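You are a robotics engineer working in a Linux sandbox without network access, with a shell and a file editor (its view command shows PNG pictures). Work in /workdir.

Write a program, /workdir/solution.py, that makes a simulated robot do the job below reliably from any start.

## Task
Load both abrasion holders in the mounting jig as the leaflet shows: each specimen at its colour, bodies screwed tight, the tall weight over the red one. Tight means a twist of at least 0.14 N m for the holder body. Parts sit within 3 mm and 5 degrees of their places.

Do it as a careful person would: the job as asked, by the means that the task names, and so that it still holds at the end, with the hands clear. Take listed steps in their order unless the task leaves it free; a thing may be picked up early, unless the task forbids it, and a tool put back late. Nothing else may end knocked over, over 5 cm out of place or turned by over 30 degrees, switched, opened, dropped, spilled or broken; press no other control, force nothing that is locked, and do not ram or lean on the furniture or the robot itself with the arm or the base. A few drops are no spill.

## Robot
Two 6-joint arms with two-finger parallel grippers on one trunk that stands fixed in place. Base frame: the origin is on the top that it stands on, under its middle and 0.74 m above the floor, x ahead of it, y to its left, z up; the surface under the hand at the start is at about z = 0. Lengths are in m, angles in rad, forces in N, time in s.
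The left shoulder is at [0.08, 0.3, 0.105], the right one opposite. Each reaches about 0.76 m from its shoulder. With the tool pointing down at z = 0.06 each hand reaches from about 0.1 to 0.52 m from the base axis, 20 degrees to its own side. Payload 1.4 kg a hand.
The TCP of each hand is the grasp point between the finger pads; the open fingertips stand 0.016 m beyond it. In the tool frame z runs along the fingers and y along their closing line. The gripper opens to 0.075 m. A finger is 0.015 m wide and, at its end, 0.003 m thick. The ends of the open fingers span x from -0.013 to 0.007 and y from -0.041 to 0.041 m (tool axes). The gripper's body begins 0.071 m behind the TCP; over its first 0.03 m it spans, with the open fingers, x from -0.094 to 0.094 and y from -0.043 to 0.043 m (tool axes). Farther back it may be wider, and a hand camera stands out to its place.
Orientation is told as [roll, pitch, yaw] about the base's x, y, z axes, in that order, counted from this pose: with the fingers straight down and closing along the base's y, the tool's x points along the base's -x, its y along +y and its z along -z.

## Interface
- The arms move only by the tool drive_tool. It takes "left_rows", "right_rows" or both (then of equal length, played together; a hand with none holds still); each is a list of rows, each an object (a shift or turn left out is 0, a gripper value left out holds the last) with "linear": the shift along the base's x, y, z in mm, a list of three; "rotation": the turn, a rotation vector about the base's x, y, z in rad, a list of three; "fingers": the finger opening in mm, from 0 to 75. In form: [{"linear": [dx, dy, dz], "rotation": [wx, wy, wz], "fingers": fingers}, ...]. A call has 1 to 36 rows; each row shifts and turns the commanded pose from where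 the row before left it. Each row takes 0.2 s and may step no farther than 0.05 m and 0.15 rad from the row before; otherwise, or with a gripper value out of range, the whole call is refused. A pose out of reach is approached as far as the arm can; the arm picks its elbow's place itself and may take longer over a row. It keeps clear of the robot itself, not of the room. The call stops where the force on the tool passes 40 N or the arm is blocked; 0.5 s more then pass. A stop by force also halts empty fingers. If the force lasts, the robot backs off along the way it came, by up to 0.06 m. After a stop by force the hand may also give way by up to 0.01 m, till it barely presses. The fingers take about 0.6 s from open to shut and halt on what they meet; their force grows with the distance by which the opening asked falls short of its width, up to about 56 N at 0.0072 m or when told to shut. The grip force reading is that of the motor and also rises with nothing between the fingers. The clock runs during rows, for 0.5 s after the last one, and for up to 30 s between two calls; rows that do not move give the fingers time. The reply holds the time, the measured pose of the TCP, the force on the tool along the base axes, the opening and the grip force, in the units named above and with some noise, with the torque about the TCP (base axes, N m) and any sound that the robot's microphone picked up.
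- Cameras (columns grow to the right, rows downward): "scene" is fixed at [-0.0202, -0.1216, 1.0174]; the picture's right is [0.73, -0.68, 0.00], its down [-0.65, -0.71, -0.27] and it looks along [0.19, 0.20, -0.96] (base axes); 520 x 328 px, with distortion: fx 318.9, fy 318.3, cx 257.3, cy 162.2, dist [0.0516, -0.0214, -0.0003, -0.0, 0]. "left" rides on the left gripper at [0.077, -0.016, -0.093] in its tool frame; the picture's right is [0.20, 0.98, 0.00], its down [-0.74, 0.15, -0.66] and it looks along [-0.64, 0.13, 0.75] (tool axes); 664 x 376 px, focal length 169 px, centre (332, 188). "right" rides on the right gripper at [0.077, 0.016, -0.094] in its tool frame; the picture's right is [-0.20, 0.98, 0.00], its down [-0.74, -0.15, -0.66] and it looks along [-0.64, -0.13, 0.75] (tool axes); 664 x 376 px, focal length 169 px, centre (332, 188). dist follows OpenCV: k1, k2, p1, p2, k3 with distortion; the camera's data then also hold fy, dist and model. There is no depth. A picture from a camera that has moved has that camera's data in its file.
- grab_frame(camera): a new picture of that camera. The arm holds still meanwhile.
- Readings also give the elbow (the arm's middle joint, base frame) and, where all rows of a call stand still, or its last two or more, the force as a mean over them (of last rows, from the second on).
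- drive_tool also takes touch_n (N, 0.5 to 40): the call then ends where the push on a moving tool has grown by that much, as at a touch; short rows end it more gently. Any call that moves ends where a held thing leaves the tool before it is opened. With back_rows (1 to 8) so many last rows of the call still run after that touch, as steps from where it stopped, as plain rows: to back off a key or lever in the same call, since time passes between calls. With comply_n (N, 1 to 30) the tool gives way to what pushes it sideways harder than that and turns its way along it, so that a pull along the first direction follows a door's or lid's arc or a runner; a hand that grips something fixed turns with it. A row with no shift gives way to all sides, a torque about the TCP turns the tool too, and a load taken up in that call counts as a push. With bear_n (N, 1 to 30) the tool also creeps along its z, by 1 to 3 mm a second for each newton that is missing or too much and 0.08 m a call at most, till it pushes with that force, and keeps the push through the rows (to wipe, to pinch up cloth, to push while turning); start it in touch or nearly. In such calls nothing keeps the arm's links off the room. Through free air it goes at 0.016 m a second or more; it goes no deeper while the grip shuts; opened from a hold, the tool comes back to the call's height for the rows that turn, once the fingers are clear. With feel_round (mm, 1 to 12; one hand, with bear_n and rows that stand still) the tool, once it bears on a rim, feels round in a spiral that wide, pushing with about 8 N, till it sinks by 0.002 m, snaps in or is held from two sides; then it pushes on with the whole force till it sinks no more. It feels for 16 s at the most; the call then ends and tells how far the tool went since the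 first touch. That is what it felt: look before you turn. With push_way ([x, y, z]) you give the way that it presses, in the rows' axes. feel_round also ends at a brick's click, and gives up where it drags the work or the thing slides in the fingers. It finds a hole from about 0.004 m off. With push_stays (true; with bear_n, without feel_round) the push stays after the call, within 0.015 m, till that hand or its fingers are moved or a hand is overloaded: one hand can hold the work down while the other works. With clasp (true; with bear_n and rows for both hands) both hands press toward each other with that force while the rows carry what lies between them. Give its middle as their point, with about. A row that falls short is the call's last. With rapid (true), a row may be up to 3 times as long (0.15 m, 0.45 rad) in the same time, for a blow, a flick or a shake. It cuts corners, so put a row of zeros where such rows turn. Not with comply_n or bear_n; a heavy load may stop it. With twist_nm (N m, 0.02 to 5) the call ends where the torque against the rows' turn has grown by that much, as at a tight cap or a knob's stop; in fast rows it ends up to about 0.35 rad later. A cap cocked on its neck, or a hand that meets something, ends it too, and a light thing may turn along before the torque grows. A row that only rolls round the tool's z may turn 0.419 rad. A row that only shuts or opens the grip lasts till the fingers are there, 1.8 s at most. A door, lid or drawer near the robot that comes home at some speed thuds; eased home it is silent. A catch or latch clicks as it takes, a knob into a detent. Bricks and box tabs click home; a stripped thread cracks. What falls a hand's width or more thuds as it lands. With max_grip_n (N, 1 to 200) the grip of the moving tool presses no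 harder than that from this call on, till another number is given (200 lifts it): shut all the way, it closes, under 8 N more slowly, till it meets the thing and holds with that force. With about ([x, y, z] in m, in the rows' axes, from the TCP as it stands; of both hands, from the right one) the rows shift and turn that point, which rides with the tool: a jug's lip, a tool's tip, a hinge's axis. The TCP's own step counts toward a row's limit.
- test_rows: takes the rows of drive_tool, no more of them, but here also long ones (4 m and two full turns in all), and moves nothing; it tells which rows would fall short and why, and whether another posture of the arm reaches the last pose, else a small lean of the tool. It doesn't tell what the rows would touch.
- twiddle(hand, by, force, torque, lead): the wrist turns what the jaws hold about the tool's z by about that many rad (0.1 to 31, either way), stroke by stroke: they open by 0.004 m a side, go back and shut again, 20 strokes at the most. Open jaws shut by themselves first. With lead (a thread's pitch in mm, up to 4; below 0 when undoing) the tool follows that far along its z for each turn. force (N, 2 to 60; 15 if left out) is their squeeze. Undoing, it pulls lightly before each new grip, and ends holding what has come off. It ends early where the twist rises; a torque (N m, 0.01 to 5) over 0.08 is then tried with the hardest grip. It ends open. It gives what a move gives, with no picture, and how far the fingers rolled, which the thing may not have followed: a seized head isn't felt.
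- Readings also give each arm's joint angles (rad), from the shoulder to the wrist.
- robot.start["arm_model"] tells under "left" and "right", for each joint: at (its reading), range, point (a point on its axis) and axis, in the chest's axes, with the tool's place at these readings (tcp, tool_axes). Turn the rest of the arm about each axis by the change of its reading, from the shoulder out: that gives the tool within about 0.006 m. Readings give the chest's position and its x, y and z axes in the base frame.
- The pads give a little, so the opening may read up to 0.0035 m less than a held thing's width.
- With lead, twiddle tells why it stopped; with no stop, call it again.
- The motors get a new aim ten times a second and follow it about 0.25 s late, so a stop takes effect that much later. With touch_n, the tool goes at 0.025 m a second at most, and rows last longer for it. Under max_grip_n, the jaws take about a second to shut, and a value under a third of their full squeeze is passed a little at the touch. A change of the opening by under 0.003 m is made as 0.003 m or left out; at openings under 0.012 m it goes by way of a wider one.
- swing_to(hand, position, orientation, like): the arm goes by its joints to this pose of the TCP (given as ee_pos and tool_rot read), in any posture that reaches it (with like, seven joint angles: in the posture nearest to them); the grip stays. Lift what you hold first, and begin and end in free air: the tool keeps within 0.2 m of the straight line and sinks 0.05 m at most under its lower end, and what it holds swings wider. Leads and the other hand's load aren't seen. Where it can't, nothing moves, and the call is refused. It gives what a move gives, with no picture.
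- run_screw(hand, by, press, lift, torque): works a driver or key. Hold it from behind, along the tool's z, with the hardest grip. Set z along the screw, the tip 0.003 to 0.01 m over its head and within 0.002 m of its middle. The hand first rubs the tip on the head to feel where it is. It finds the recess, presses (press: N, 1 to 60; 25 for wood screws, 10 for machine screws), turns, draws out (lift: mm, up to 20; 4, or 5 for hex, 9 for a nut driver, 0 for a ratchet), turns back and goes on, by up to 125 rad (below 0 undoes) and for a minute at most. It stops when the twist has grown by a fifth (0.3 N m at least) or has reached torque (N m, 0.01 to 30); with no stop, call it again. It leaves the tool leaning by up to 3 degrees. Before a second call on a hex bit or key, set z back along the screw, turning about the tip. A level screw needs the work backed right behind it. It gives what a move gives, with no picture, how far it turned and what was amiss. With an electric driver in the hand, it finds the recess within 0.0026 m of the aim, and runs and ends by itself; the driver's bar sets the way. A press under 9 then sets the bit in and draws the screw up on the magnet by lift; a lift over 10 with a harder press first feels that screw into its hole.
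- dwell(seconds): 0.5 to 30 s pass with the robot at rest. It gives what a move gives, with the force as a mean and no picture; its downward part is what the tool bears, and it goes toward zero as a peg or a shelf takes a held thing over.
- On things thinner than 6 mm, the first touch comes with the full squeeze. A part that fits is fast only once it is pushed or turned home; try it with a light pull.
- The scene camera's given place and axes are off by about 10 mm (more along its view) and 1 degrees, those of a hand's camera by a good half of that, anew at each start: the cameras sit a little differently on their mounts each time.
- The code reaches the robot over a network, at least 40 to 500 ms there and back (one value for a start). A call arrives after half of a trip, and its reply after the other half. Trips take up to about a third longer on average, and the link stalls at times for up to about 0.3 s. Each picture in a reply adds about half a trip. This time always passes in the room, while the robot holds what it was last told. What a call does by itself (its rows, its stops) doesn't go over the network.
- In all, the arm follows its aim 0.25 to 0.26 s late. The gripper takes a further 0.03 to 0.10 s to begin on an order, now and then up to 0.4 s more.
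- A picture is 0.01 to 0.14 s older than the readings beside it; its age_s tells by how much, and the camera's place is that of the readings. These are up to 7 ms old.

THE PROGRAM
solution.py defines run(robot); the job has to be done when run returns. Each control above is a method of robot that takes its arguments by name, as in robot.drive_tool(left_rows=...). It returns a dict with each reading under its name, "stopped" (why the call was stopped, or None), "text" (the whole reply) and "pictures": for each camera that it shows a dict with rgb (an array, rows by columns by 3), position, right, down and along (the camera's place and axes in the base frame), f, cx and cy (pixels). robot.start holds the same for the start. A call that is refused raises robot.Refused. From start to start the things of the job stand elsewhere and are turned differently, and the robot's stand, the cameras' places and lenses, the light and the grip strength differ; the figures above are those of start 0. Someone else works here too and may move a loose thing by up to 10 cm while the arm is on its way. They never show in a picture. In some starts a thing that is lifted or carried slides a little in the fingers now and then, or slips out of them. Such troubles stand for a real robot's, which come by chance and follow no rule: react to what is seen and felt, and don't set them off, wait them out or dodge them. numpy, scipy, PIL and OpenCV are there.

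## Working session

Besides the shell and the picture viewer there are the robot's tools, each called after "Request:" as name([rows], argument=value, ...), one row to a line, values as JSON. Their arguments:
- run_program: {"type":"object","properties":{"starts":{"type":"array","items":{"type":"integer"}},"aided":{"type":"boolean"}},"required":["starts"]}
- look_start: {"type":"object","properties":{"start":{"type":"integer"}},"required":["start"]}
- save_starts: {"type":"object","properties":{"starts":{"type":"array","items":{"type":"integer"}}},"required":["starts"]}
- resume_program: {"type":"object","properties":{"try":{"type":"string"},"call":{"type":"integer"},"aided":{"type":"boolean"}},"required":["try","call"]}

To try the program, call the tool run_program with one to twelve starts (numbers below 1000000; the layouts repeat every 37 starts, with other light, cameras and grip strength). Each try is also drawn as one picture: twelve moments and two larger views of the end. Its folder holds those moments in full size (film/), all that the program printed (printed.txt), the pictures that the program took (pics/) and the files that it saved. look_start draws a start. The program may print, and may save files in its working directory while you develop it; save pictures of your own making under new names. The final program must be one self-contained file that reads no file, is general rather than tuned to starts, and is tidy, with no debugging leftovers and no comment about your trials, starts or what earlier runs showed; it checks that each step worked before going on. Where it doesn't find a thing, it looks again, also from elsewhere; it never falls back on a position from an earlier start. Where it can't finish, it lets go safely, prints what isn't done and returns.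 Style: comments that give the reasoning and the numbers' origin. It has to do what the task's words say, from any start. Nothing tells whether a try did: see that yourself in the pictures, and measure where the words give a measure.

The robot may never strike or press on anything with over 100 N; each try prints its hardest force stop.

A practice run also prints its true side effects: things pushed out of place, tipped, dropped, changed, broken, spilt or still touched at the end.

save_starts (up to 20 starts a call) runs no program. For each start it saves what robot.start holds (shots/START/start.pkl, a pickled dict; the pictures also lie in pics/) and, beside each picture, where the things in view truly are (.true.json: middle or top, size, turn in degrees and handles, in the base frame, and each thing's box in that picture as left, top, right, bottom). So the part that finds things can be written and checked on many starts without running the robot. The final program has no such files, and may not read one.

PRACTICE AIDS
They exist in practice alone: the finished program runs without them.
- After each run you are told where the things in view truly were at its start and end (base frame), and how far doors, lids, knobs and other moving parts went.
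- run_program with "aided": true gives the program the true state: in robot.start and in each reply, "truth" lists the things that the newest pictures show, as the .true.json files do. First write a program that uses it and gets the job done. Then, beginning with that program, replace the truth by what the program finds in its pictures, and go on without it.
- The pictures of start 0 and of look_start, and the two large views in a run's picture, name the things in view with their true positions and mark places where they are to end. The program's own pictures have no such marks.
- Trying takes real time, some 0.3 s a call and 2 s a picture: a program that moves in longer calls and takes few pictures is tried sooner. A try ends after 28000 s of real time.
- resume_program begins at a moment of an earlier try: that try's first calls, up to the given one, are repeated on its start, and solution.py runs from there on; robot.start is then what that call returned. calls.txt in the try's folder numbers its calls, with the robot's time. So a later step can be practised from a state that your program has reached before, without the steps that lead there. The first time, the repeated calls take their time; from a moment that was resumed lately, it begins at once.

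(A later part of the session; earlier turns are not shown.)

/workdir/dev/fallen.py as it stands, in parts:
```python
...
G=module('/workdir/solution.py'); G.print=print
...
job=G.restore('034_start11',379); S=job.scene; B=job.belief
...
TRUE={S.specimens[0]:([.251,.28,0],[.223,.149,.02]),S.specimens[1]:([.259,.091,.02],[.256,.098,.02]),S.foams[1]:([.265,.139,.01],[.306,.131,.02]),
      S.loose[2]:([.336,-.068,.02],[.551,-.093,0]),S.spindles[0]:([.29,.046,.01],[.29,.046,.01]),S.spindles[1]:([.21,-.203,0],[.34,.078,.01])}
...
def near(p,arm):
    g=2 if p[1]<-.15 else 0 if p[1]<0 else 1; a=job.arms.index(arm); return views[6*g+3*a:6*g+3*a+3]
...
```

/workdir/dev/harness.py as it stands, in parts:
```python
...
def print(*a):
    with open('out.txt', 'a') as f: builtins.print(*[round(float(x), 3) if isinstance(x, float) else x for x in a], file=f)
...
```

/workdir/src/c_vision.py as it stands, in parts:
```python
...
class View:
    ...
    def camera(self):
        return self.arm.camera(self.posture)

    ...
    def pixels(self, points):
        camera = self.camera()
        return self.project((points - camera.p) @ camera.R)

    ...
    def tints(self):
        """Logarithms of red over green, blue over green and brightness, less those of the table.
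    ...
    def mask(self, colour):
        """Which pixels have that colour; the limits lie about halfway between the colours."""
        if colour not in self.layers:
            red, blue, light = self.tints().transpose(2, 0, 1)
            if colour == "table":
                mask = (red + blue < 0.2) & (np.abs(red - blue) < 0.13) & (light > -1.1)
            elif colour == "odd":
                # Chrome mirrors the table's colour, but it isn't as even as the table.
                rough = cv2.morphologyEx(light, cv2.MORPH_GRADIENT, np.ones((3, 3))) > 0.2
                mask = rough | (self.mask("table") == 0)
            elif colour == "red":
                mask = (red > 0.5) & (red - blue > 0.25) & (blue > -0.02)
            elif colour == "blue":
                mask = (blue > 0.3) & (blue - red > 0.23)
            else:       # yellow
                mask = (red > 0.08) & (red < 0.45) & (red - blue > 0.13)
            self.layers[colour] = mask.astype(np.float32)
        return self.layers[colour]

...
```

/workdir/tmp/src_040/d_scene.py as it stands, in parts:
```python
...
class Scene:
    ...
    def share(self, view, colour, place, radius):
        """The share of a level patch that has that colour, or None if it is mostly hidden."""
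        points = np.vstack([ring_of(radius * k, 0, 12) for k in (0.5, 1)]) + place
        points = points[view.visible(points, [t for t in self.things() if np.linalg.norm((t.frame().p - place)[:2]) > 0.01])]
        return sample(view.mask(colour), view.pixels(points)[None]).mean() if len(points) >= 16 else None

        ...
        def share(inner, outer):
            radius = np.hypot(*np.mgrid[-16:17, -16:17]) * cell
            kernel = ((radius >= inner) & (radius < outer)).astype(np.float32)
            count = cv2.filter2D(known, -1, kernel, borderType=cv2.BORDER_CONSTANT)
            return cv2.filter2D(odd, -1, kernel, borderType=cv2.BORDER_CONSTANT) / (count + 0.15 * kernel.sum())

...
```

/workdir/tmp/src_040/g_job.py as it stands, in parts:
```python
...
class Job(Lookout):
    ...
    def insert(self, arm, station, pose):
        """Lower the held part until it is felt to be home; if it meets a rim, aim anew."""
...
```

```bash
cd /workdir && sed -n 346,700p src/g_job.py
```

```text
    # ------------------------------------------------------------------------ fitting

    def place(self, arm, station):
        """Bring the held part to its seat, let it go there, and see that it has stayed."""
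        part, stack = arm.held, self.stacks[station]
        cost = self.delivery(arm, part.kind, tuple(g[None] for g in self.in_hand(arm)), station)[0]
        if np.isinf(cost.min()):
            raise Trouble(f"the {part.kind} can't be brought to its place as it is held")

        def pose(height, aside=0.0, twist=0.0):
            R = self.scene.jig.frame().R @ spins(part.kind)[cost.argmin()] @ about_z(twist)
            return tool_pose(self.in_hand(arm), self.seat(part.kind, station, height) + aside, R)

        self.travel(arm, arm.solve(*pose(SEATS[part.kind].rim + 18)))
        self.watch(arm, *stack[:1], *stack[4:])
        if part.kind in DISCS:
            # The fingers don't fit into the ring, and touching its rim would push them aside:
            # the disc is dropped in with the fingertips 3.5 mm over the rim.
            p, R = self.in_hand(arm)
            height = SEATS[part.kind].rim + 3.5 - ((FINGERTIPS - p) @ R)[:, 2].min() / MM
            self.line_up(arm, station, lambda: pose(height), height, 0)
        else:
            self.insert(arm, station, pose)
        if not self.holds(arm, part.kind):
            raise Trouble(f"the {part.kind} has slipped out of the fingers")
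        self.let_go(arm, HOLDS[part.kind].narrow * MM, part.kind not in DISCS)
        self.assume_seated(part, station)
        self.lift(arm, 0.01 if part.kind == "spindle" else 0.02)
        seen = self.look(arm, *dict.fromkeys([stack[0]] if part.kind in DISCS else [stack[0], part]))[1][-1]
        print("    placed", part.kind, seen, self.height(part, station), self.off_axis(part, station))  # dev
        # Little shows of what lies in the ring: the insert has been felt home, and the discs will be.
        if not seen and part.kind not in (*DISCS, "insert"):
            stack.pop().forget()
            raise Trouble(f"the {part.kind} isn't seen in its place")

    def line_up(self, arm, station, pose, height, gap):
        """Look and correct in turn, until the held part is at that pose, or a dip by gap over it."""
        kind, sightings = arm.held.kind, []
        arm.move([arm.dip(arm.solve(*pose(), arm.posture.q), -gap - 0.001)], pace=0.4, rest=3)
        within = (SEATS[kind].aim * MM, 0.003 if gap else 0.002, 0.025, 0.025 if kind == "ring" else 0.2)
        for _ in range(4):
            sightings.append(self.watch(arm))
            if arm.settle(*pose(), self.seat(kind, station, height), within, gap):
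                break
        # The spindle's thin, mirroring shaft isn't always made out, but the pads keep it straight.
        if not any(sightings) and kind != "spindle":
            raise Trouble(f"the {kind} isn't seen between the fingers")

    def insert(self, arm, station, pose):
        """Lower the held part until it is felt to be home; if it meets a rim, aim anew."""
        part, seat = arm.held, SEATS[arm.held.kind]
        inside = max(seat.release, seat.rim - 4)

        def height():
            return self.height(part, station)

        def descend(goal):
            for push in PUSHES:
                if height() > goal:
                    arm.press((height() - goal + 1.5) * MM, push)
            report("dipped")  # dev

        def wring():
            """Press with 5 to 9 N and twist: a close fit binds except at some angles."""
            twists = np.array([0, 0.6, 0, -0.6, 0] if part.kind == "ring" else [0, 0.5, 1, 0.5, 0, -0.5, -1]) * 0.26
            path = arm.solve(*pose(max(height() - 12, seat.home - 7), aside, twists), arm.posture.q)
            arm.move(path, pace=0.35, rest=3, free=False)
            report("wrung")  # dev

        def grope():
            """Drag it over the rim in a spiral, 2 mm wider with each turn, until it drops in."""
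            spiral = np.tile(ring_of(1, 0, 10), (3, 1)) * np.linspace(0.8, 6.5, 30)[:, None] * MM
            for q in arm.sidesteps(part.frame().p, spiral):
                if height() > inside:
                    arm.move([np.where([1, 0, 0, 1, 0, 0], q, arm.posture.q)], pace=0.1, rest=1, free=False)
                    report("groped")  # dev

        def guided():
            return self.off_axis(part, station) < 8

        def report(label):  # dev
            print("   ", label, part.kind, height(), (part.frame().p - self.seat(part.kind, station, height()))[:2] / MM, part.frame().R[:2, 2], arm.reply[arm.name + "_wrist_force"])  # dev

        for aim in SECOND_AIMS:
            aside = about_z(yaw_of(arm.frame().R)) @ [*aim, 0] * MM
            self.line_up(arm, station, lambda: pose(seat.rim - 1, aside), seat.rim - 1, 0.008)
            descend(inside)
            if height() > inside and part.kind not in SLENDER:
                wring()
            elif height() > inside and any(aim):
                grope()
                aside = part.frame().p - self.seat(part.kind, station, height())
            if height() < inside:
                break
            # It stands on the rim, which tells its height better than the pictures did, and it
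            # may have been pushed about between the fingers.
            self.belief.loosen(part.entries, [0.001, 0, 0.001, 0, 0.01, 0])
            own, under = part.frame(), self.guide(part.kind, station).frame()
            J = (np.r_[UP, np.cross(own.p, UP)] @ (own.J - under.J))[None]
            self.belief.measure(J, [np.clip(seat.rim - height(), -3, 3) * MM], 0.001)
            report("blocked")  # dev
        else:
            raise Trouble(f"the {part.kind} doesn't go into its place")
        if height() > seat.release + 4 and guided():
            arm.move(arm.line(*pose(seat.release - 2, aside)), pace=0.25, rest=3, free=False)
            descend(seat.release)
        for _ in range(2):
            if height() > seat.release and guided():
                wring()
        if height() > seat.release + 1 or not guided():
            for back in (height() + 2, seat.rim + 10):
                arm.move(arm.line(*pose(back, aside)), pace=0.25, free=False)
            raise Trouble(f"the {part.kind} doesn't go home")

    def assume_seated(self, part, station):
        guide, stack = self.guide(part.kind, station), self.stacks[station]
        under = guide.frame()
        # The ring has 1.7 mm and 7 degrees of play in its pocket; the others stand on what is under them.
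        sigma = lying(0.001, 0.05) if part.kind == "ring" else [0.0005, 0.0005, 0.001, 0.005, 0.005, 0]
        part.put(guide, (self.seat(part.kind, station, SEATS[part.kind].home) - under.p) @ under.R, np.eye(3), sigma)
        stack.append(part)
        self.belief.loosen(stack[0].entries, lying(0.0005, 0.02))

    def tamp(self, disc, station):
        """Feel whether the disc lies flat in the ring; if it hangs on the rim, drag it off."""
        top, grips = SEATS[disc.kind].home + disc.shape.corners[:, 2].max() / MM, grips_for("tamp", TILTS[TILTS > 0.2])
        costs = np.array([self.planner.stances(arm, "tamp", grips, self.seat(disc.kind, station, top), np.eye(3), 0.025, 0.046,
                                               [self.scene.jig, *self.stacks[station]]) + 0.7 * arm.parked for arm in self.arms])
        if np.isinf(costs.min()):
            raise Trouble("no arm can reach into the ring")
        a, g, k = np.unravel_index(costs.argmin(), costs.shape)
        arm = self.arms[a]

        def pose(height, aside=0.0):
            return tool_pose((grips[0][g], grips[1][g]), self.seat(disc.kind, station, height) + aside, spins("tamp")[k])

        def tips():
            tool = arm.frame()
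            return (tool.p + FINGERTIPS @ tool.R.T - self.seat("ring", station, 0))[:, 2].min() / MM

        self.travel(arm, arm.solve(*pose(32)), 0.046)
        view, _ = self.look(arm)
        # The ring's bore mirrors what lies in it: the specimen's colour, until the foam covers that.
        shown = self.scene.share(view, self.scene.colours[self.scene.jig][station], self.seat(disc.kind, station, 14), 0.009)
        print("    shown", shown)  # dev
        if shown is None:
            raise Trouble("the ring's bore isn't in view")
        if (shown > 0.5) != (disc.kind == "specimen"):
            self.stacks[station].pop().forget()
            raise Trouble(f"the {disc.kind} isn't in the ring")
        arm.fingers(0, HOLDS["tamp"].force)
        arm.settle(*pose(22), self.seat(disc.kind, station, 22), (0.002, 0.003, 0.05, 0.3))
        arm.move(arm.line(*pose(top + 5)), pace=0.3, rest=2, free=False)
        for radius in (0.005, 0.007, 0.008, 0):
            # A disc that hangs on the rim stands at least 5 mm higher in the middle.
            for push in PUSHES[:2]:
                if tips() > top + 3:
                    arm.press((tips() - top + 1) * MM, push)
            print("    tamped", disc.kind, tips())  # dev
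            if tips() < top + 3:
                break
            if not radius:
                raise Trouble(f"the {disc.kind} doesn't lie flat")
            circle = np.vstack([ring_of(radius, 0, 8), ring_of(radius, 0, 8)[:2], np.zeros(3)])
            arm.move(arm.solve(*pose(tips() - 5, circle), arm.posture.q), pace=0.2, rest=2, free=False)
        self.lift(arm, 0.028)

    def stroke(self, station):
        """The arm, its grip on the body's skirt, and the yaws between which it can turn it farthest."""
        yaws = np.arange(0, 4 * np.pi, np.pi / 24)
        at, best = self.stacks[station][-1].frame().p, (-np.inf,)
        for arm in self.arms:
            for tilt in TILTS[(TILTS >= 0) & (TILTS < 0.5)]:
                grip = grip_for("skirt", tilt)
                q, room = arm.reach(*tool_pose(grip, at, about_z(yaws)))
                above = arm.reach(*tool_pose(grip, at + HOLDS["skirt"].lift * MM * UP, about_z(yaws)))[1]
                able = (np.minimum(room, above) > 0.08) & (q[:, 2] > 0.5)
                able &= self.planner.clearance(arm, q, HOLDS["skirt"].wide * MM, [self.scene.jig, *self.stacks[station]]) > 0.005
                ends = np.flatnonzero(np.diff(np.r_[0, able, 0])).reshape(-1, 2) - [0, 1]
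                for low, high in yaws[ends]:
                    length = min(high - low, 3.3)
                    worth = length - 3 * tilt - 0.5 * arm.parked - sum(p.arm is arm for p in self.planner.shunned)
                    if length > 0.6 and worth > best[0]:
                        best = worth, arm, grip, (low + high + length) / 2, (low + high - length) / 2
        if len(best) == 1:
            raise Trouble("no arm has room to turn the body")
        print("   stroke", best[1].name, best[0], best[3] - best[4])  # dev
        return best[1:]

    def screw(self, body, station):
        """Turn the body by its skirt, stroke by stroke, until the thread's end stops it."""
        ring, skirt = self.stacks[station][0], HOLDS["skirt"]
        arm, grip, first, last = self.stroke(station)

        def pose(yaw, rise=0.0):
            return tool_pose(grip, body.frame().p + rise * UP, about_z(yaw))

        def arc(start, end, rise=0.0):
            return arm.solve(*pose(np.linspace(start, end, int(abs(end - start) / 0.1) + 2)[1:], rise))

        self.travel(arm, arm.solve(*pose(first, skirt.lift * MM)), skirt.wide * MM)
        self.look(arm, body)
        arm.move(arm.line(*pose(first, 0.002)), pace=0.4, rest=3)
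        twists, step, limit = [], 0.3, self.turned[station] + 6 * np.pi
        while True:
            arm.settle(*pose(first), body.frame().p, (0.0015, 0.002, 0.03, 0.1))
            arm.fingers(0, skirt.force)
            if not self.holds(arm, "skirt"):
                raise Trouble("the fingers didn't close on the body's skirt")
            yaw = first + wrap(yaw_of(arm.frame().R @ grip[1]) - first)
            while yaw - step > last - 0.1 and max(twists, default=0) < TIGHT:
                # Aiming 3 mm low keeps the threads in touch. The twist begins to rise 30 degrees
                # before the end; from then on small steps keep it under 1 N m.
                arm.move(arc(yaw, yaw - step, -0.003), rest=0, free=False)
                yaw -= step
                self.turned[station] += step
                twists.append(arm.reply[arm.name + "_ft_torque"][2])
                step = 0.04 if twists[-1] > np.median(twists[:20]) + 0.08 else 0.12 if self.turned[station] > 11.5 else 0.3
            tight = max(twists, default=0) >= TIGHT
            early = tight and self.turned[station] < 3 * np.pi
            if early:       # cocked on its thread: back off, so that it can drop straight
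                arm.move(arc(yaw, first), rest=1, free=False)
                self.turned[station] -= first - yaw
            self.let_go(arm, skirt.wide * MM)
            self.belief.loosen(ring.entries, lying(0.0005, 0.02))
            self.belief.loosen(body.entries, [0, 0, 0.001, 0, 0, 0])
            self.look(arm, body)
            print("    turned", self.turned[station], self.height(body, station), np.round(twists[-12:], 2))  # dev
            if early or self.turned[station] > limit:
                raise Trouble("the body binds before the thread's end" if early else "the body doesn't get tight")
            if tight:
                break
            arm.move(arc(yaw, first), rest=3)
        self.lift(arm, 0.03)

    # ------------------------------------------------------------------------ the steps

    def recover(self, station):
        """After a mishap: let go of what isn't held well, and get the hand into free air."""
        for arm in self.arms:
            if not arm.parked:
                self.planner.shunned.append(arm.posture)
                if arm.held and self.holds(arm, arm.held.kind):
                    arm.relax()
                else:
                    if arm.held and arm.held.kind in DISCS and self.off_axis(arm.held, station) < 30:
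                        self.assume_seated(arm.held, station)       # tamping it will tell
                    elif arm.held:
                        arm.held.forget()
                    self.let_go(arm, arm.posture.opening + 0.012 * (arm.posture.opening > 0.005))
                try:
                    self.lift(arm, 0.035)
                except Trouble:     # right at the robot's body, the joints' lead may point into it
                    p, R, _, _ = arm.chain.forward(arm.aim)
                    arm.drive([arm.chain.inverse(p + 0.035 * UP, R, arm.aim)[0]])
                arm.synchronise()

    def regain(self, part, station):
        """Find a lost part again. One that has fallen home into its seat is left there."""
        seat = SEATS[part.kind]
        self.seek(part, [] if part.kind in DISCS else [self.seat(part.kind, station, seat.home)])
        if (self.off_axis(part, station) < 2.5 and self.height(part, station) < seat.release + 1
                and part.frame().R[2, 2] > np.cos(0.12)):
            self.assume_seated(part, station)

    def load(self, part, station):
        """One step of the leaflet at one station, tried anew from wherever a mishap leaves it."""
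        self.planner.shunned, failures = [], 0
        while True:
            try:
                if failures:
                    self.recover(station)
                if failures % 3 == 2 and part.parent in self.arms and part.kind in STANDING:
                    self.set_down(part.parent)
                if not part.parent:
                    self.regain(part, station)
                for missing in self.scene.loose:
                    if not missing.parent and part.parent not in self.arms:
                        self.seek(missing)
                if part not in self.stacks[station]:
                    if part.parent not in self.arms:
                        self.fetch(part, station)
                    self.place(part.parent, station)
                if part.kind in DISCS:
                    self.tamp(part, station)
                elif part.kind == "body":
                    self.screw(part, station)
                return
            except Trouble as trouble:
                failures += 1
                print(f"{part.kind}: {trouble}")
                if failures == 8 or isinstance(trouble, Lost):
                    raise

    def steps(self):
        """The leaflet's steps in their order, each for both stations."""
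        scene = self.scene
        for kind in ("ring", "specimen", "foam", "insert", "body", "spindle", "weight"):
            if kind == "specimen":
                parts = [disc for c in scene.colours[scene.jig] for disc in scene.specimens if disc.colour == c]
            elif kind == "weight":
                parts = [scene.loose[LOOSE.index("tall weight" if c == "red" else "low weight")] for c in scene.colours[scene.jig]]
            else:
                # The part that lies farther to the left goes to the left station.
                parts = [p for p in (*scene.loose, *scene.foams, *scene.spindles) if p.kind == kind]
                parts.sort(key=lambda part: -(part.frame().p if part.parent else part.last_place)[1])
            yield from zip(parts, (0, 1))

    def finish(self):
        """Put down whatever is still held, and draw both hands back from the work."""
        for arm in self.arms:
            try:
                if arm.held:
                    self.set_down(arm)
                self.park(arm)
            except Trouble as trouble:
                print(f"The {arm.name} hand isn't clear: {trouble}")


def run(robot):
    job, left = Job(robot), ["all steps"]
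    try:
        job.survey()
        steps = list(job.steps())
        for done, step in enumerate(steps):
            left = [f"{SIDES[station]} {part.kind}" for part, station in steps[done:]]
            job.load(*step)
        print("Both holders are loaded.")
    except Trouble as trouble:
        print(f"Giving up: {trouble}. Not done: {', '.join(left)}.")
    job.finish()
```

```bash
cd /workdir && cat dev/fallen.py && cat dev/build.py && cat dev/resume.sh && cat tmp/slip.py && cat tmp/m1.py && cat dev/brief.sh && cat dev/see.py && ls dev
```

```text
"""Offline test of find_fallen on run 034."""
import sys,time; sys.path.insert(0,'/workdir/dev'); from replay import *
import subprocess; subprocess.run('python dev/build.py tmp/m1.py',shell=True)
G=module('/workdir/solution.py'); G.print=print
st,log=load('034_start11')
job=G.restore('034_start11',379); S=job.scene; B=job.belief
# rebuild the views of the last part
views=[]
for i,(n,k,r) in enumerate(log):
    if i<313-131 or isinstance(r,str): continue
    if n=='drive_tool':
        arm=job.arms['right_rows' in k]
        rough=np.array(r[arm.name+'_joint angles'])[arm.chain.moving]; arm.note(arm.chain.inverse(*arm.read_pose(r),rough)[0]); arm.posture=arm.posture._replace(opening=r[arm.name+'_gripper_width'])
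    if n=='grab_frame':
        arm=job.arms[k['camera']=='right']; arm.robot=types.SimpleNamespace(grab_frame=lambda camera:fat(r)); views.append(job.look(arm)[0]); views[-1].truth=r['truth']
TRUE={S.specimens[0]:([.251,.28,0],[.223,.149,.02]),S.specimens[1]:([.259,.091,.02],[.256,.098,.02]),S.foams[1]:([.265,.139,.01],[.306,.131,.02]),
      S.loose[2]:([.336,-.068,.02],[.551,-.093,0]),S.spindles[0]:([.29,.046,.01],[.29,.046,.01]),S.spindles[1]:([.21,-.203,0],[.34,.078,.01])}
S.foams[0].put(S.board,[-.06,.03,.02],np.eye(3),G.lying(.001)); S.loose[4].parent=None
OFF=S.stacks0=None
jf=job.stacks[0][0].frame().p-[.336,-.067,.012]; print('belief offset',jf); OWN={}
for t,(p,o) in TRUE.items(): OWN[t]=(p+jf*[1,1,0],np.eye(3)); t.put(B,*OWN[t],G.lying(.002)); TRUE[t]=(OWN[t][0],o+jf*[1,1,0])
def near(p,arm):
    g=2 if p[1]<-.15 else 0 if p[1]<0 else 1; a=job.arms.index(arm); return views[6*g+3*a:6*g+3*a+3]
if __name__=='__main__':
  for t,(p,o) in TRUE.items():
    t.parent=None; t.last_place=np.array(p)*[1,1,0]+[.01,-.005,0]; t.rack=(B,np.array(o)); t0=time.time()
    vs=near(p,job.arms[0])+near(p,job.arms[1])
    for v in vs: v.layers={}
    print(t.kind,'true',p,np.array([np.linalg.norm(v.camera().p-p) for v in vs]))
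    t.last_place=t.last_place if len(sys.argv)<2 else job.seat('ring',0,0); S.find_fallen(t,vs,[job.seat('ring',0,6)]*(t.kind=='insert'),0.12,0.8); print('  %.0fs'%(time.time()-t0))
    t.put(B,*OWN[t],G.lying(.002))
import sys,glob,re
main=sys.argv[1] if len(sys.argv)>1 else None
src=''
for f in sorted(glob.glob('/workdir/src/[a-z]_*.py')):
    t=open(f).read()
    t=re.sub(r'^from [a-z]_\w+ import \*.*\n','',t,flags=re.M)
    if main=='final': t=''.join(l for l in t.splitlines(True) if not l.rstrip().endswith('# dev'))
    src+=t
if main!='final':
    if main: src+='\n\n'+open(main).read()
    src+='\n\n'+open('/workdir/dev/harness.py').read()
open('/workdir/solution.py','w').write(src); compile(src,'solution.py','exec'); print(len(src.splitlines()),'lines')
# resume.sh run n count 'extra code'
cd /workdir; (cat tmp/slip.py tmp/m3.py; echo "RESUME=('$1',$2,'''$4'''); COUNT=$3") > tmp/m4.py; python dev/build.py tmp/m4.py
# dev: induced slips.  SLIPS = {(kind, station): 'lift' | 'hover' | share of the way}
SLIPS = {}
def _slip(job, arm):
    print('  ** SLIP', arm.held.kind, arm.held.frame().p)
    arm.drive([arm.aim], rest=2, fingers=arm.posture.opening + 0.008); arm.fingers(0, 20)
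_watch, _travel, _load = Job.watch, Job.travel, Job.load
def load_(self, part, station):
    global PENDING; PENDING = [SLIPS.pop((part.kind, station), None), 0]; _load(self, part, station)
def watch_(self, arm, *o):
    PENDING[1] += 1
    if PENDING[0] == ['lift', 'hover', 'line', 0][min(PENDING[1] - 1, 3)]: PENDING[0] = None; _slip(self, arm); arm.look(); truth(arm.held.kind.split()[0])
    return _watch(self, arm, *o)
def travel_(self, arm, goal, opening=None):
    if arm.held and isinstance(PENDING[0], float):
        q = arm.posture.q + PENDING[0] * (goal - arm.posture.q); PENDING[0] = None
        while self.planner.clearance(arm, q, 0.06, load=arm.held.shape.corners[::3] @ arm.held.R.T + arm.held.p) < 0.02: q = arm.dip(q, -0.005)
        _travel(self, arm, q); _slip(self, arm); arm.look(); truth(arm.held.kind.split()[0])
    _travel(self, arm, goal, opening)
PENDING = [None, 0]
Job.load, Job.watch, Job.travel = load_, watch_, travel_
def drop_at(job, part, place, st=0):
    arm, grip, spin, _ = job.choose(part, st); job.pick(arm, part, grip, spin); place = np.array(place)
    c = job.planner.stances(arm, part.kind, tuple(g[None] for g in job.in_hand(arm)), place, np.eye(3), 0.002, HOLDS[part.kind].wide * MM, [])[0]
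    job.travel(arm, arm.solve(*tool_pose(job.in_hand(arm), place, spins(part.kind)[c.argmin()]))); _slip(job, arm); job.recover(st)
VERBOSE=True
def run(robot):
    job=Job(robot); job.survey()
    print([ (p.kind,p.parent and p.frame().p) for p in job.scene.loose])
    try:
        for part,s in job.steps():
            checkpoint(job,(part.kind,s)); job.load(part,s); truth(part.kind.split()[0])
        builtins.print('DONE')
    except Trouble as t:
        builtins.print('GAVE UP',part.kind,s,t)
    checkpoint(job,'end')
    job.finish()
for r in "$@"; do echo "=== $r"; grep -e WIDE -e '^[a-z]' -e blocked -e 'placed.*False' -e 'placed.*None' -e '== ck' -e Traceback -e Error runs/$r/out.txt | cut -c1-130 | awk '/^== ck/{h=$0;next}{if(h){print h;h=""};print}' | uniq -c | sed 's/^ *1 //' | head -${N:-40}; done
"""see.py run kind first last [half scale cols]: replay; print believed vs true and crop each fit of that kind within calls first..last -> tmp/a.png"""
import sys; sys.path.insert(0,'/workdir/dev'); from replay import *
run,kind,first,last=sys.argv[1],sys.argv[2],int(sys.argv[3]),int(sys.argv[4])
half,k,cols=[int(a) for a in sys.argv[5:8]] or (45,4,4)
ims=[]
def hook(G,v,t,good,n):
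    if n>last: raise End()
    if kind in t.kind and n>=first:
        f=t.frame(v.posture); c=f.p+f.R[:,2]*t.shape.corners[:,2].max()/2
        tr=sorted([(np.linalg.norm(np.subtract(x['centre'],c)),x['centre'],x['yaw'],x['tilt']) for x in G.LAST.get('truth') or [] if kind in x['name']])[:1]
        print(n,good,(c*1000).round(1),'yaw %.1f tilt %.1f'%(np.degrees(G.yaw_of(f.R))%60,np.degrees(np.arccos(f.R[2,2]))),'sw %.3f'%G.JOB.belief.x[t.swell][0],[(x[1],x[2]%60,x[3]) for x in tr])
        ims.append(crop(v,[t],G.SCENE.things(),half,k,label=str(n),draw=not os.environ.get('RAW')))
replay(run,hook); mont(ims,cols,'tmp/a.png',1.0)
arm0.py
ba.py
base.py
brief.sh
build.py
edge0.py
fallen.py
feas.py
harness.py
inhand.py
jigfit.py
kin.py
layouts.py
moves.py
replay.py
resume.sh
see.py
slides.py
tests.py
tools.py
util.py
zm.py
zoom.py
```

```bash
cd /workdir && grep -n -v "settle\|^      fit" runs/040_start26/out.txt | head -150; ls runs/040_start26
```

```text
50:   find ring 1.1 [0.14  0.136 0.   ] True
51:   find insert 1.05 [0.229 0.167 0.   ] True
52:   find tall weight 1.02 [ 0.176 -0.116  0.   ] True
53:   find insert 0.99 [ 0.487 -0.242  0.   ] True
54:   find body 0.99 [ 0.24  -0.029  0.   ] True
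55:   find low weight 0.97 [ 0.471 -0.022  0.   ] True
56:   find ring 0.85 [0.209 0.353 0.   ] True
57:   find body 0.85 [ 0.336 -0.107  0.   ] True
58:   find ring 0.53 [ 0.758 -0.402  0.   ] False
59:[('ring', array([0.14 , 0.136, 0.   ])), ('ring', array([0.209, 0.353, 0.   ])), ('insert', array([0.229, 0.167, 0.   ])), ('insert', array([ 0.487, -0.242,  0.   ])), ('body', array([ 0.24 , -0.029,  0.   ])), ('body', array([ 0.336, -0.107,  0.   ])), ('low weight', array([ 0.471, -0.022,  0.   ])), ('tall weight', array([ 0.176, -0.116,  0.   ]))]
60:== ck 54 ('ring', 0)
61:  choose ring 0 left 0.462 take 0.435 tilt 0.0 0 0.008 None
72:   gripped ring 0.043 56.8
84:    dipped ring 2.123 [-0.532  0.037] [0.003 0.005] [-2.1, 2.1, 3.8]
87:    placed ring True 0.0 0.785
88:      TRUE holder ring {'centre': [0.34, 0.165, 0.02], 'yaw': -149.0, 'tilt': 0, 'foot_top_z': [0.012, 0.028]}
89:      TRUE holder ring {'centre': [0.137, 0.136, 0.008], 'yaw': -70.0, 'tilt': 0, 'foot_top_z': [0.0, 0.016]}
90:== ck 86 ('ring', 1)
91:  choose ring 1 left 0.374 take 0.353 tilt 0.0 0 0.008 None
107:   gripped ring 0.044 56.7
122:    dipped ring 0.312 [-0.144  0.001] [ 0.006 -0.   ] [-1.2, 0.8, 2.8]
125:    placed ring True 0.0 0.65
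126:      TRUE holder ring {'centre': [0.34, 0.165, 0.02], 'yaw': -149.0, 'tilt': 0, 'foot_top_z': [0.012, 0.028]}
127:      TRUE holder ring {'centre': [0.34, 0.055, 0.02], 'yaw': -90.0, 'tilt': 0, 'foot_top_z': [0.012, 0.028]}
128:== ck 116 ('specimen', 0)
129:  choose specimen 0 left 0.565 take 0.563 tilt 0.0 0 0.008 None
139:   gripped specimen 0.037 1.8
163:    placed specimen True 2.0 0.0
166:    shown 1.0
169:    tamped specimen 6.225
170:      TRUE blue specimen disc {'centre': [0.34, 0.165, 0.015], 'yaw': -103.0, 'tilt': 0, 'foot_top_z': [0.014, 0.016]}
171:      TRUE red specimen disc {'centre': [0.385, 0.315, 0.021], 'yaw': -63.0, 'tilt': 0, 'foot_top_z': [0.02, 0.022]}
172:      TRUE specimen board {'centre': [0.412, 0.329, 0.017], 'yaw': -63.0, 'tilt': 0, 'foot_top_z': [0.0, 0.034]}
173:== ck 151 ('specimen', 1)
174:  choose specimen 1 left 0.705 take 0.703 tilt 0.0 0 0.008 None
189:   gripped specimen 0.037 1.5
204:    placed specimen True 2.0 0.0
206:    shown 1.0
209:    tamped specimen 5.538
210:      TRUE blue specimen disc {'centre': [0.34, 0.165, 0.015], 'yaw': -103.0, 'tilt': 0, 'foot_top_z': [0.014, 0.016]}
211:      TRUE red specimen disc {'centre': [0.34, 0.056, 0.015], 'yaw': -170.0, 'tilt': 0, 'foot_top_z': [0.014, 0.016]}
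212:      TRUE specimen board {'centre': [0.412, 0.329, 0.017], 'yaw': -63.0, 'tilt': 0, 'foot_top_z': [0.0, 0.034]}
213:== ck 185 ('foam', 0)
214:  choose foam 0 left 0.482 take 0.481 tilt 0.0 0 0.008 None
228:   gripped foam 0.033 3.4
247:    placed foam True 4.0 0.0
250:    shown 0.0
254:    tamped foam 8.092
255:      TRUE foam disc {'centre': [0.34, 0.165, 0.017], 'yaw': -105.0, 'tilt': 0, 'foot_top_z': [0.016, 0.019]}
256:      TRUE foam disc {'centre': [0.438, 0.343, 0.022], 'yaw': -63.0, 'tilt': 0, 'foot_top_z': [0.02, 0.023]}
257:== ck 219 ('foam', 1)
258:  choose foam 1 left 0.812 take 0.811 tilt 0.0 0 0.008 None
268:   gripped foam 0.035 1.6
269:foam: the left arm was stopped: stopped in row 5 (left hand): the held thing left the tool; the commanded pose is now the measured one
274:   fallen foam 1.19 [0.441 0.349 0.02 ] 0
275:  choose foam 1 left 0.861 take 0.723 tilt -0.12 0 0.008 None
289:   gripped foam 0.035 2.1
315:    placed foam True 4.0 0.0
317:    shown 0.0
320:    tamped foam 8.607
321:      TRUE foam disc {'centre': [0.34, 0.165, 0.017], 'yaw': -105.0, 'tilt': 0, 'foot_top_z': [0.016, 0.019]}
322:      TRUE foam disc {'centre': [0.34, 0.056, 0.017], 'yaw': 148.0, 'tilt': 0, 'foot_top_z': [0.016, 0.019]}
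323:== ck 285 ('insert', 0)
324:  choose insert 0 left 0.567 take 0.565 tilt 0.0 0 0.008 None
336:   gripped insert 0.014 57.1
354:    dipped insert 12.135 [0.269 0.368] [ 0.003 -0.002] [-2.2, 0.8, 4.6]
355:    wrung insert 5.198 [0.016 0.018] [-0.008  0.011] [6.1, -2.5, 3.7]
360:    placed insert True 6.57 0.076
361:      TRUE holder insert {'centre': [0.48, -0.244, 0.01], 'yaw': -67.0, 'tilt': 0, 'foot_top_z': [0.0, 0.02]}
362:      TRUE holder insert {'centre': [0.339, 0.165, 0.029], 'yaw': 35.0, 'tilt': 0, 'foot_top_z': [0.019, 0.039]}
363:== ck 314 ('insert', 1)
364:  choose insert 1 right 0.807 take 0.635 tilt 0.12 0 0.008 None
375:   gripped insert 0.014 57.0
409:    dipped insert 12.794 [-0.482 -0.217] [-0.008 -0.018] [-3.3, -3.2, 3.4]
410:    wrung insert 6.323 [0.41  0.664] [-0.009 -0.007] [-5.7, -7.8, 0.0]
414:    placed insert True 6.675 0.724
415:      TRUE holder insert {'centre': [0.339, 0.055, 0.029], 'yaw': -34.0, 'tilt': 1, 'foot_top_z': [0.018, 0.039]}
416:      TRUE holder insert {'centre': [0.339, 0.165, 0.029], 'yaw': 35.0, 'tilt': 0, 'foot_top_z': [0.019, 0.039]}
417:== ck 368 ('body', 0)
418:  choose body 0 left 0.005 take 0.004 tilt 0.0 0 0.008 None
432:   gripped body 0.023 57.2
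451:    dipped body 12.613 [ 0.338 -0.012] [ 0.002 -0.002] [-1.4, 1.5, 0.9]
455:    placed body True 11.425 0.165
456:   stroke left 3.3 3.3
464:    turned 3.3 10.819 [0.1  0.12 0.08 0.08 0.13 0.09 0.1  0.08 0.06 0.11 0.07]
468:    turned 6.6 9.98 [0.07 0.09 0.06 0.1  0.1  0.07 0.08 0.06 0.11 0.06 0.1  0.08]
472:    turned 9.9 9.129 [0.08 0.08 0.09 0.1  0.1  0.1  0.13 0.08 0.11 0.04 0.09 0.12]
476:    turned 12.66 8.326 [0.1  0.09 0.22 0.21 0.23 0.25 0.27 0.31 0.32 0.31 0.2  0.56]
477:      TRUE holder body {'centre': [0.34, 0.165, 0.045], 'yaw': 14.0, 'tilt': 0, 'foot_top_z': [0.021, 0.069]}
478:      TRUE holder body {'centre': [0.33, -0.108, 0.024], 'yaw': -120.0, 'tilt': 0, 'foot_top_z': [0.0, 0.048]}
479:== ck 480 ('body', 1)
480:  choose body 1 right 0.236 take 0.118 tilt 0.24 0 0.008 None
499:   gripped body 0.023 57.0
500:body: the right arm was stopped: stopped in row 7 (right hand): the held thing left the tool; the commanded pose is now the measured one
508:   fallen body 1.08 [ 0.333 -0.106  0.   ] 0
509:  choose body 1 left 0.234 take 0.118 tilt 0.24 0 0.008 None
520:   gripped body 0.023 56.9
521:body: the left arm was stopped: stopped in row 6 (left hand): the held thing left the tool; the commanded pose is now the measured one
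529:   fallen body 1.12 [ 0.323 -0.119  0.001] 0
530:  choose body 1 right 0.266 take 0.147 tilt 0.24 0 0.008 None
547:   gripped body 0.022 57.0
561:    dipped body 12.51 [0.606 0.652] [-0.003  0.003] [-4.0, -4.0, -0.9]
565:    placed body True 11.628 0.208
566:   stroke right 1.94 3.3
577:    turned 3.3 10.805 [0.07 0.11 0.12 0.11 0.08 0.09 0.1  0.09 0.09 0.11 0.13]
589:    turned 6.6 10.125 [0.13 0.1  0.11 0.11 0.1  0.1  0.05 0.13 0.1  0.15 0.07 0.1 ]
594:    turned 9.9 9.266 [0.1  0.12 0.11 0.07 0.07 0.11 0.12 0.11 0.1  0.12 0.09 0.11]
602:    turned 12.82 8.658 [0.15 0.22 0.25 0.27 0.29 0.32 0.33 0.33 0.35 0.42 0.46 0.82]
603:      TRUE holder body {'centre': [0.34, 0.165, 0.045], 'yaw': 14.0, 'tilt': 0, 'foot_top_z': [0.021, 0.069]}
604:      TRUE holder body {'centre': [0.34, 0.055, 0.045], 'yaw': -118.0, 'tilt': 0, 'foot_top_z': [0.021, 0.069]}
605:== ck 674 ('spindle', 0)
606:  choose spindle 0 left 0.49 take 0.46 tilt 0.12 0 0.008 None
616:   gripped spindle 0.017 56.9
639:    dipped spindle 50.901 [-0.536  0.857] [ 0.012 -0.008] [-1.8, 1.8, -0.2]
640:    dipped spindle 37.332 [-0.664 -0.092] [0.006 0.001] [6.7, -3.2, 0.8]
644:    placed spindle True 34.483 0.046
645:      TRUE holder spindle {'centre': [0.414, 0.26, 0.058], 'yaw': -63.0, 'tilt': 0, 'foot_top_z': [0.01, 0.105]}
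646:      TRUE holder spindle {'centre': [0.34, 0.165, 0.094], 'yaw': -75.0, 'tilt': 0, 'foot_top_z': [0.047, 0.142]}
647:== ck 706 ('spindle', 1)
648:  choose spindle 1 left 0.577 take 0.46 tilt 0.24 0 0.008 None
663:   gripped spindle 0.017 56.9
680:    dipped spindle 52.171 [0.63  0.007] [ 0.004 -0.001] [-0.4, 1.0, 1.8]
681:    dipped spindle 35.796 [ 0.07  -0.056] [ 0.001 -0.   ] [6.2, -4.7, 1.7]
684:    placed spindle True 34.569 0.294
685:      TRUE holder spindle {'centre': [0.34, 0.055, 0.094], 'yaw': -90.0, 'tilt': 0, 'foot_top_z': [0.047, 0.142]}
686:      TRUE holder spindle {'centre': [0.34, 0.165, 0.094], 'yaw': -75.0, 'tilt': 0, 'foot_top_z': [0.047, 0.142]}
687:== ck 736 ('low weight', 0)
688:  choose low weight 0 left 2.041 take 1.78 tilt 0.36 0 0.008 None
700:   gripped low weight 0.052 56.7
716:    dipped low weight 121.404 [-0.012 -0.337] [ 0.023 -0.01 ] [-2.0, 0.8, -2.8]
717:    dipped low weight 89.374 [-0.064  0.535] [ 0.002 -0.003] [5.8, -1.6, -1.3]
721:    placed low weight True 88.415 0.113
722:      TRUE low loading weight {'centre': [0.34, 0.165, 0.111], 'yaw': -98.0, 'tilt': 0, 'foot_top_z': [0.101, 0.121]}
723:== ck 767 ('tall weight', 1)
724:  choose tall weight 1 left 1.098 take 0.837 tilt 0.36 0 0.008 None
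733:   gripped tall weight 0.053 57.8
747:    dipped tall weight 123.738 [0.606 0.171] [ 0.006 -0.008] [-1.6, 1.8, -4.0]
748:    dipped tall weight 89.943 [ 0.149 -0.724] [ 0.005 -0.003] [0.8, 0.9, -2.7]
751:    placed tall weight True 88.717 0.42
752:      TRUE tall loading weight {'centre': [0.34, 0.054, 0.116], 'yaw': 36.0, 'tilt': 0, 'foot_top_z': [0.101, 0.132]}
753:== ck 797 end
calls.txt
ck_116.pkl
ck_151.pkl
ck_185.pkl
ck_219.pkl
ck_285.pkl
ck_314.pkl
ck_368.pkl
ck_480.pkl
ck_54.pkl
ck_674.pkl
ck_706.pkl
ck_736.pkl
ck_767.pkl
ck_797.pkl
ck_86.pkl
film
film.png
log.pkl
out.txt
pics
printed.txt
solution.py
```

```bash
cd /workdir && cat > tmp/t3.py <<'E'
import sys; sys.argv=['x','1']; sys.path.insert(0,'/workdir/dev'); __name__='t'
exec(open('/workdir/dev/fallen.py').read())
t=S.foams[1]; p,o=TRUE[t]; t.parent=None
vs=near(p,job.arms[0])+near(p,job.arms[1])
print(t.colour)
ims=[]
for v in vs:
    print(S.share(v,'yellow',p+.005*G.UP,.008), np.linalg.norm(v.camera().p-p))
    px=v.pixels(np.array([p+.003*G.UP]))[0]; x,y=px.round().astype(int)
    if 0<x<664 and 0<y<376:
        print('  tints',v.tints()[y,x],v.image[y,x])
        im=v.image.clip(0,255).astype(np.uint8); pad=cv2.copyMakeBorder(im,50,50,50,50,0)[y:y+100,x:x+100]; ims.append(cv2.resize(pad,None,fx=3,fy=3))
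cv2.imwrite('tmp/a.png',np.hstack(ims)[...,::-1])
E
python tmp/t3.py 2>&1 | tail -20
```

```text
      fit jig 0.80 143 0.6
      fit board 1.11 186 0.7
      fit jig 1.03 257 0.9
      fit board 1.11 187 1.0
      fit jig 1.09 266 0.7
      fit board 1.00 163 0.3
      fit jig 1.13 256 1.2
      fit board 1.27 119 1.0
belief offset [-0.009  0.     0.   ]
yellow
1.0 0.32390861557317047
  tints [ 0.167 -0.142  0.176] [239.957 218.963 150.958]
0.0 0.32921765102012474
  tints [0.091 0.007 0.347] [254.938 252.225 204.125]
None 0.20938950182708546
0.0 0.2892745666456302
  tints [0.099 0.037 0.359] [253.754 253.895 215.317]
0.0 0.46553113923474193
  tints [0.103 0.038 0.268] [254.219 253.501 216.596]
None 0.36417454551531986
```

View /workdir/tmp/a.png

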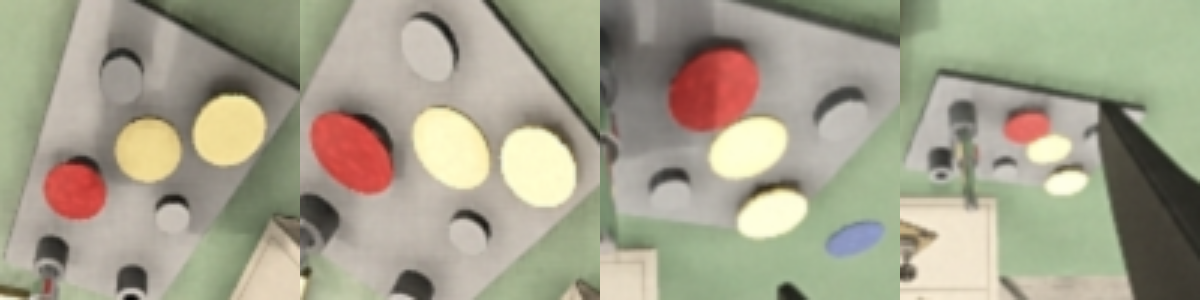

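```bash
cd /workdir && python - <<'E'
import re
f='src/c_vision.py'; t=open(f).read()
old='''            else:       # yellow
                mask = (red > 0.08) & (red < 0.45) & (red - blue > 0.13)
'''
new='''            else:       # the foam's yellow, which is so bright that it often burns out
                mask = (red > 0.08) & (red < 0.45) & (red - blue > 0.13) | (self.image[..., :2] > 240).all(2)
'''
assert old in t; open(f,'w').write(t.replace(old,new))
E
python dev/fallen.py 1 2>&1 | grep -v "fit " | tail -30
```

```text
2185 lines
belief offset [-0.009  0.     0.   ]
specimen true [0.242 0.28  0.   ] [0.321 0.309 0.275 0.404 0.579 0.493]
   fallen specimen 1.28 [ 0.241  0.28  -0.   ] 0
  19s
specimen true [0.25  0.091 0.02 ] [0.329 0.341 0.198 0.249 0.423 0.32 ]
   fallen specimen 1.14 [0.25  0.092 0.019] 0
  14s
foam true [0.256 0.139 0.01 ] [0.324 0.329 0.209 0.289 0.466 0.364]
   fallen foam 1.11 [0.256 0.138 0.009] 2
  17s
insert true [ 0.327 -0.068  0.02 ] [0.276 0.304 0.453 0.274 0.283 0.323]
   fallen insert 0.73 [ 0.327 -0.064  0.02 ] 29
   fallen insert 0.54 [ 0.338 -0.289  0.   ] 0
   fallen insert 0.52 [ 0.321 -0.037  0.018] 42
  18s
spindle true [0.281 0.046 0.01 ] [0.37  0.383 0.221 0.241 0.412 0.289]
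   fallen spindle 0.97 [0.281 0.046 0.009] 0
   fallen spindle 0.61 [0.301 0.033 0.008] 13
  32s
spindle true [ 0.201 -0.203  0.   ] [0.333 0.381 0.514 0.292 0.301 0.303]
   fallen spindle 1.52 [ 0.201 -0.203  0.   ] 0
   fallen spindle 0.58 [ 0.326 -0.032  0.033] 38
  28s
```

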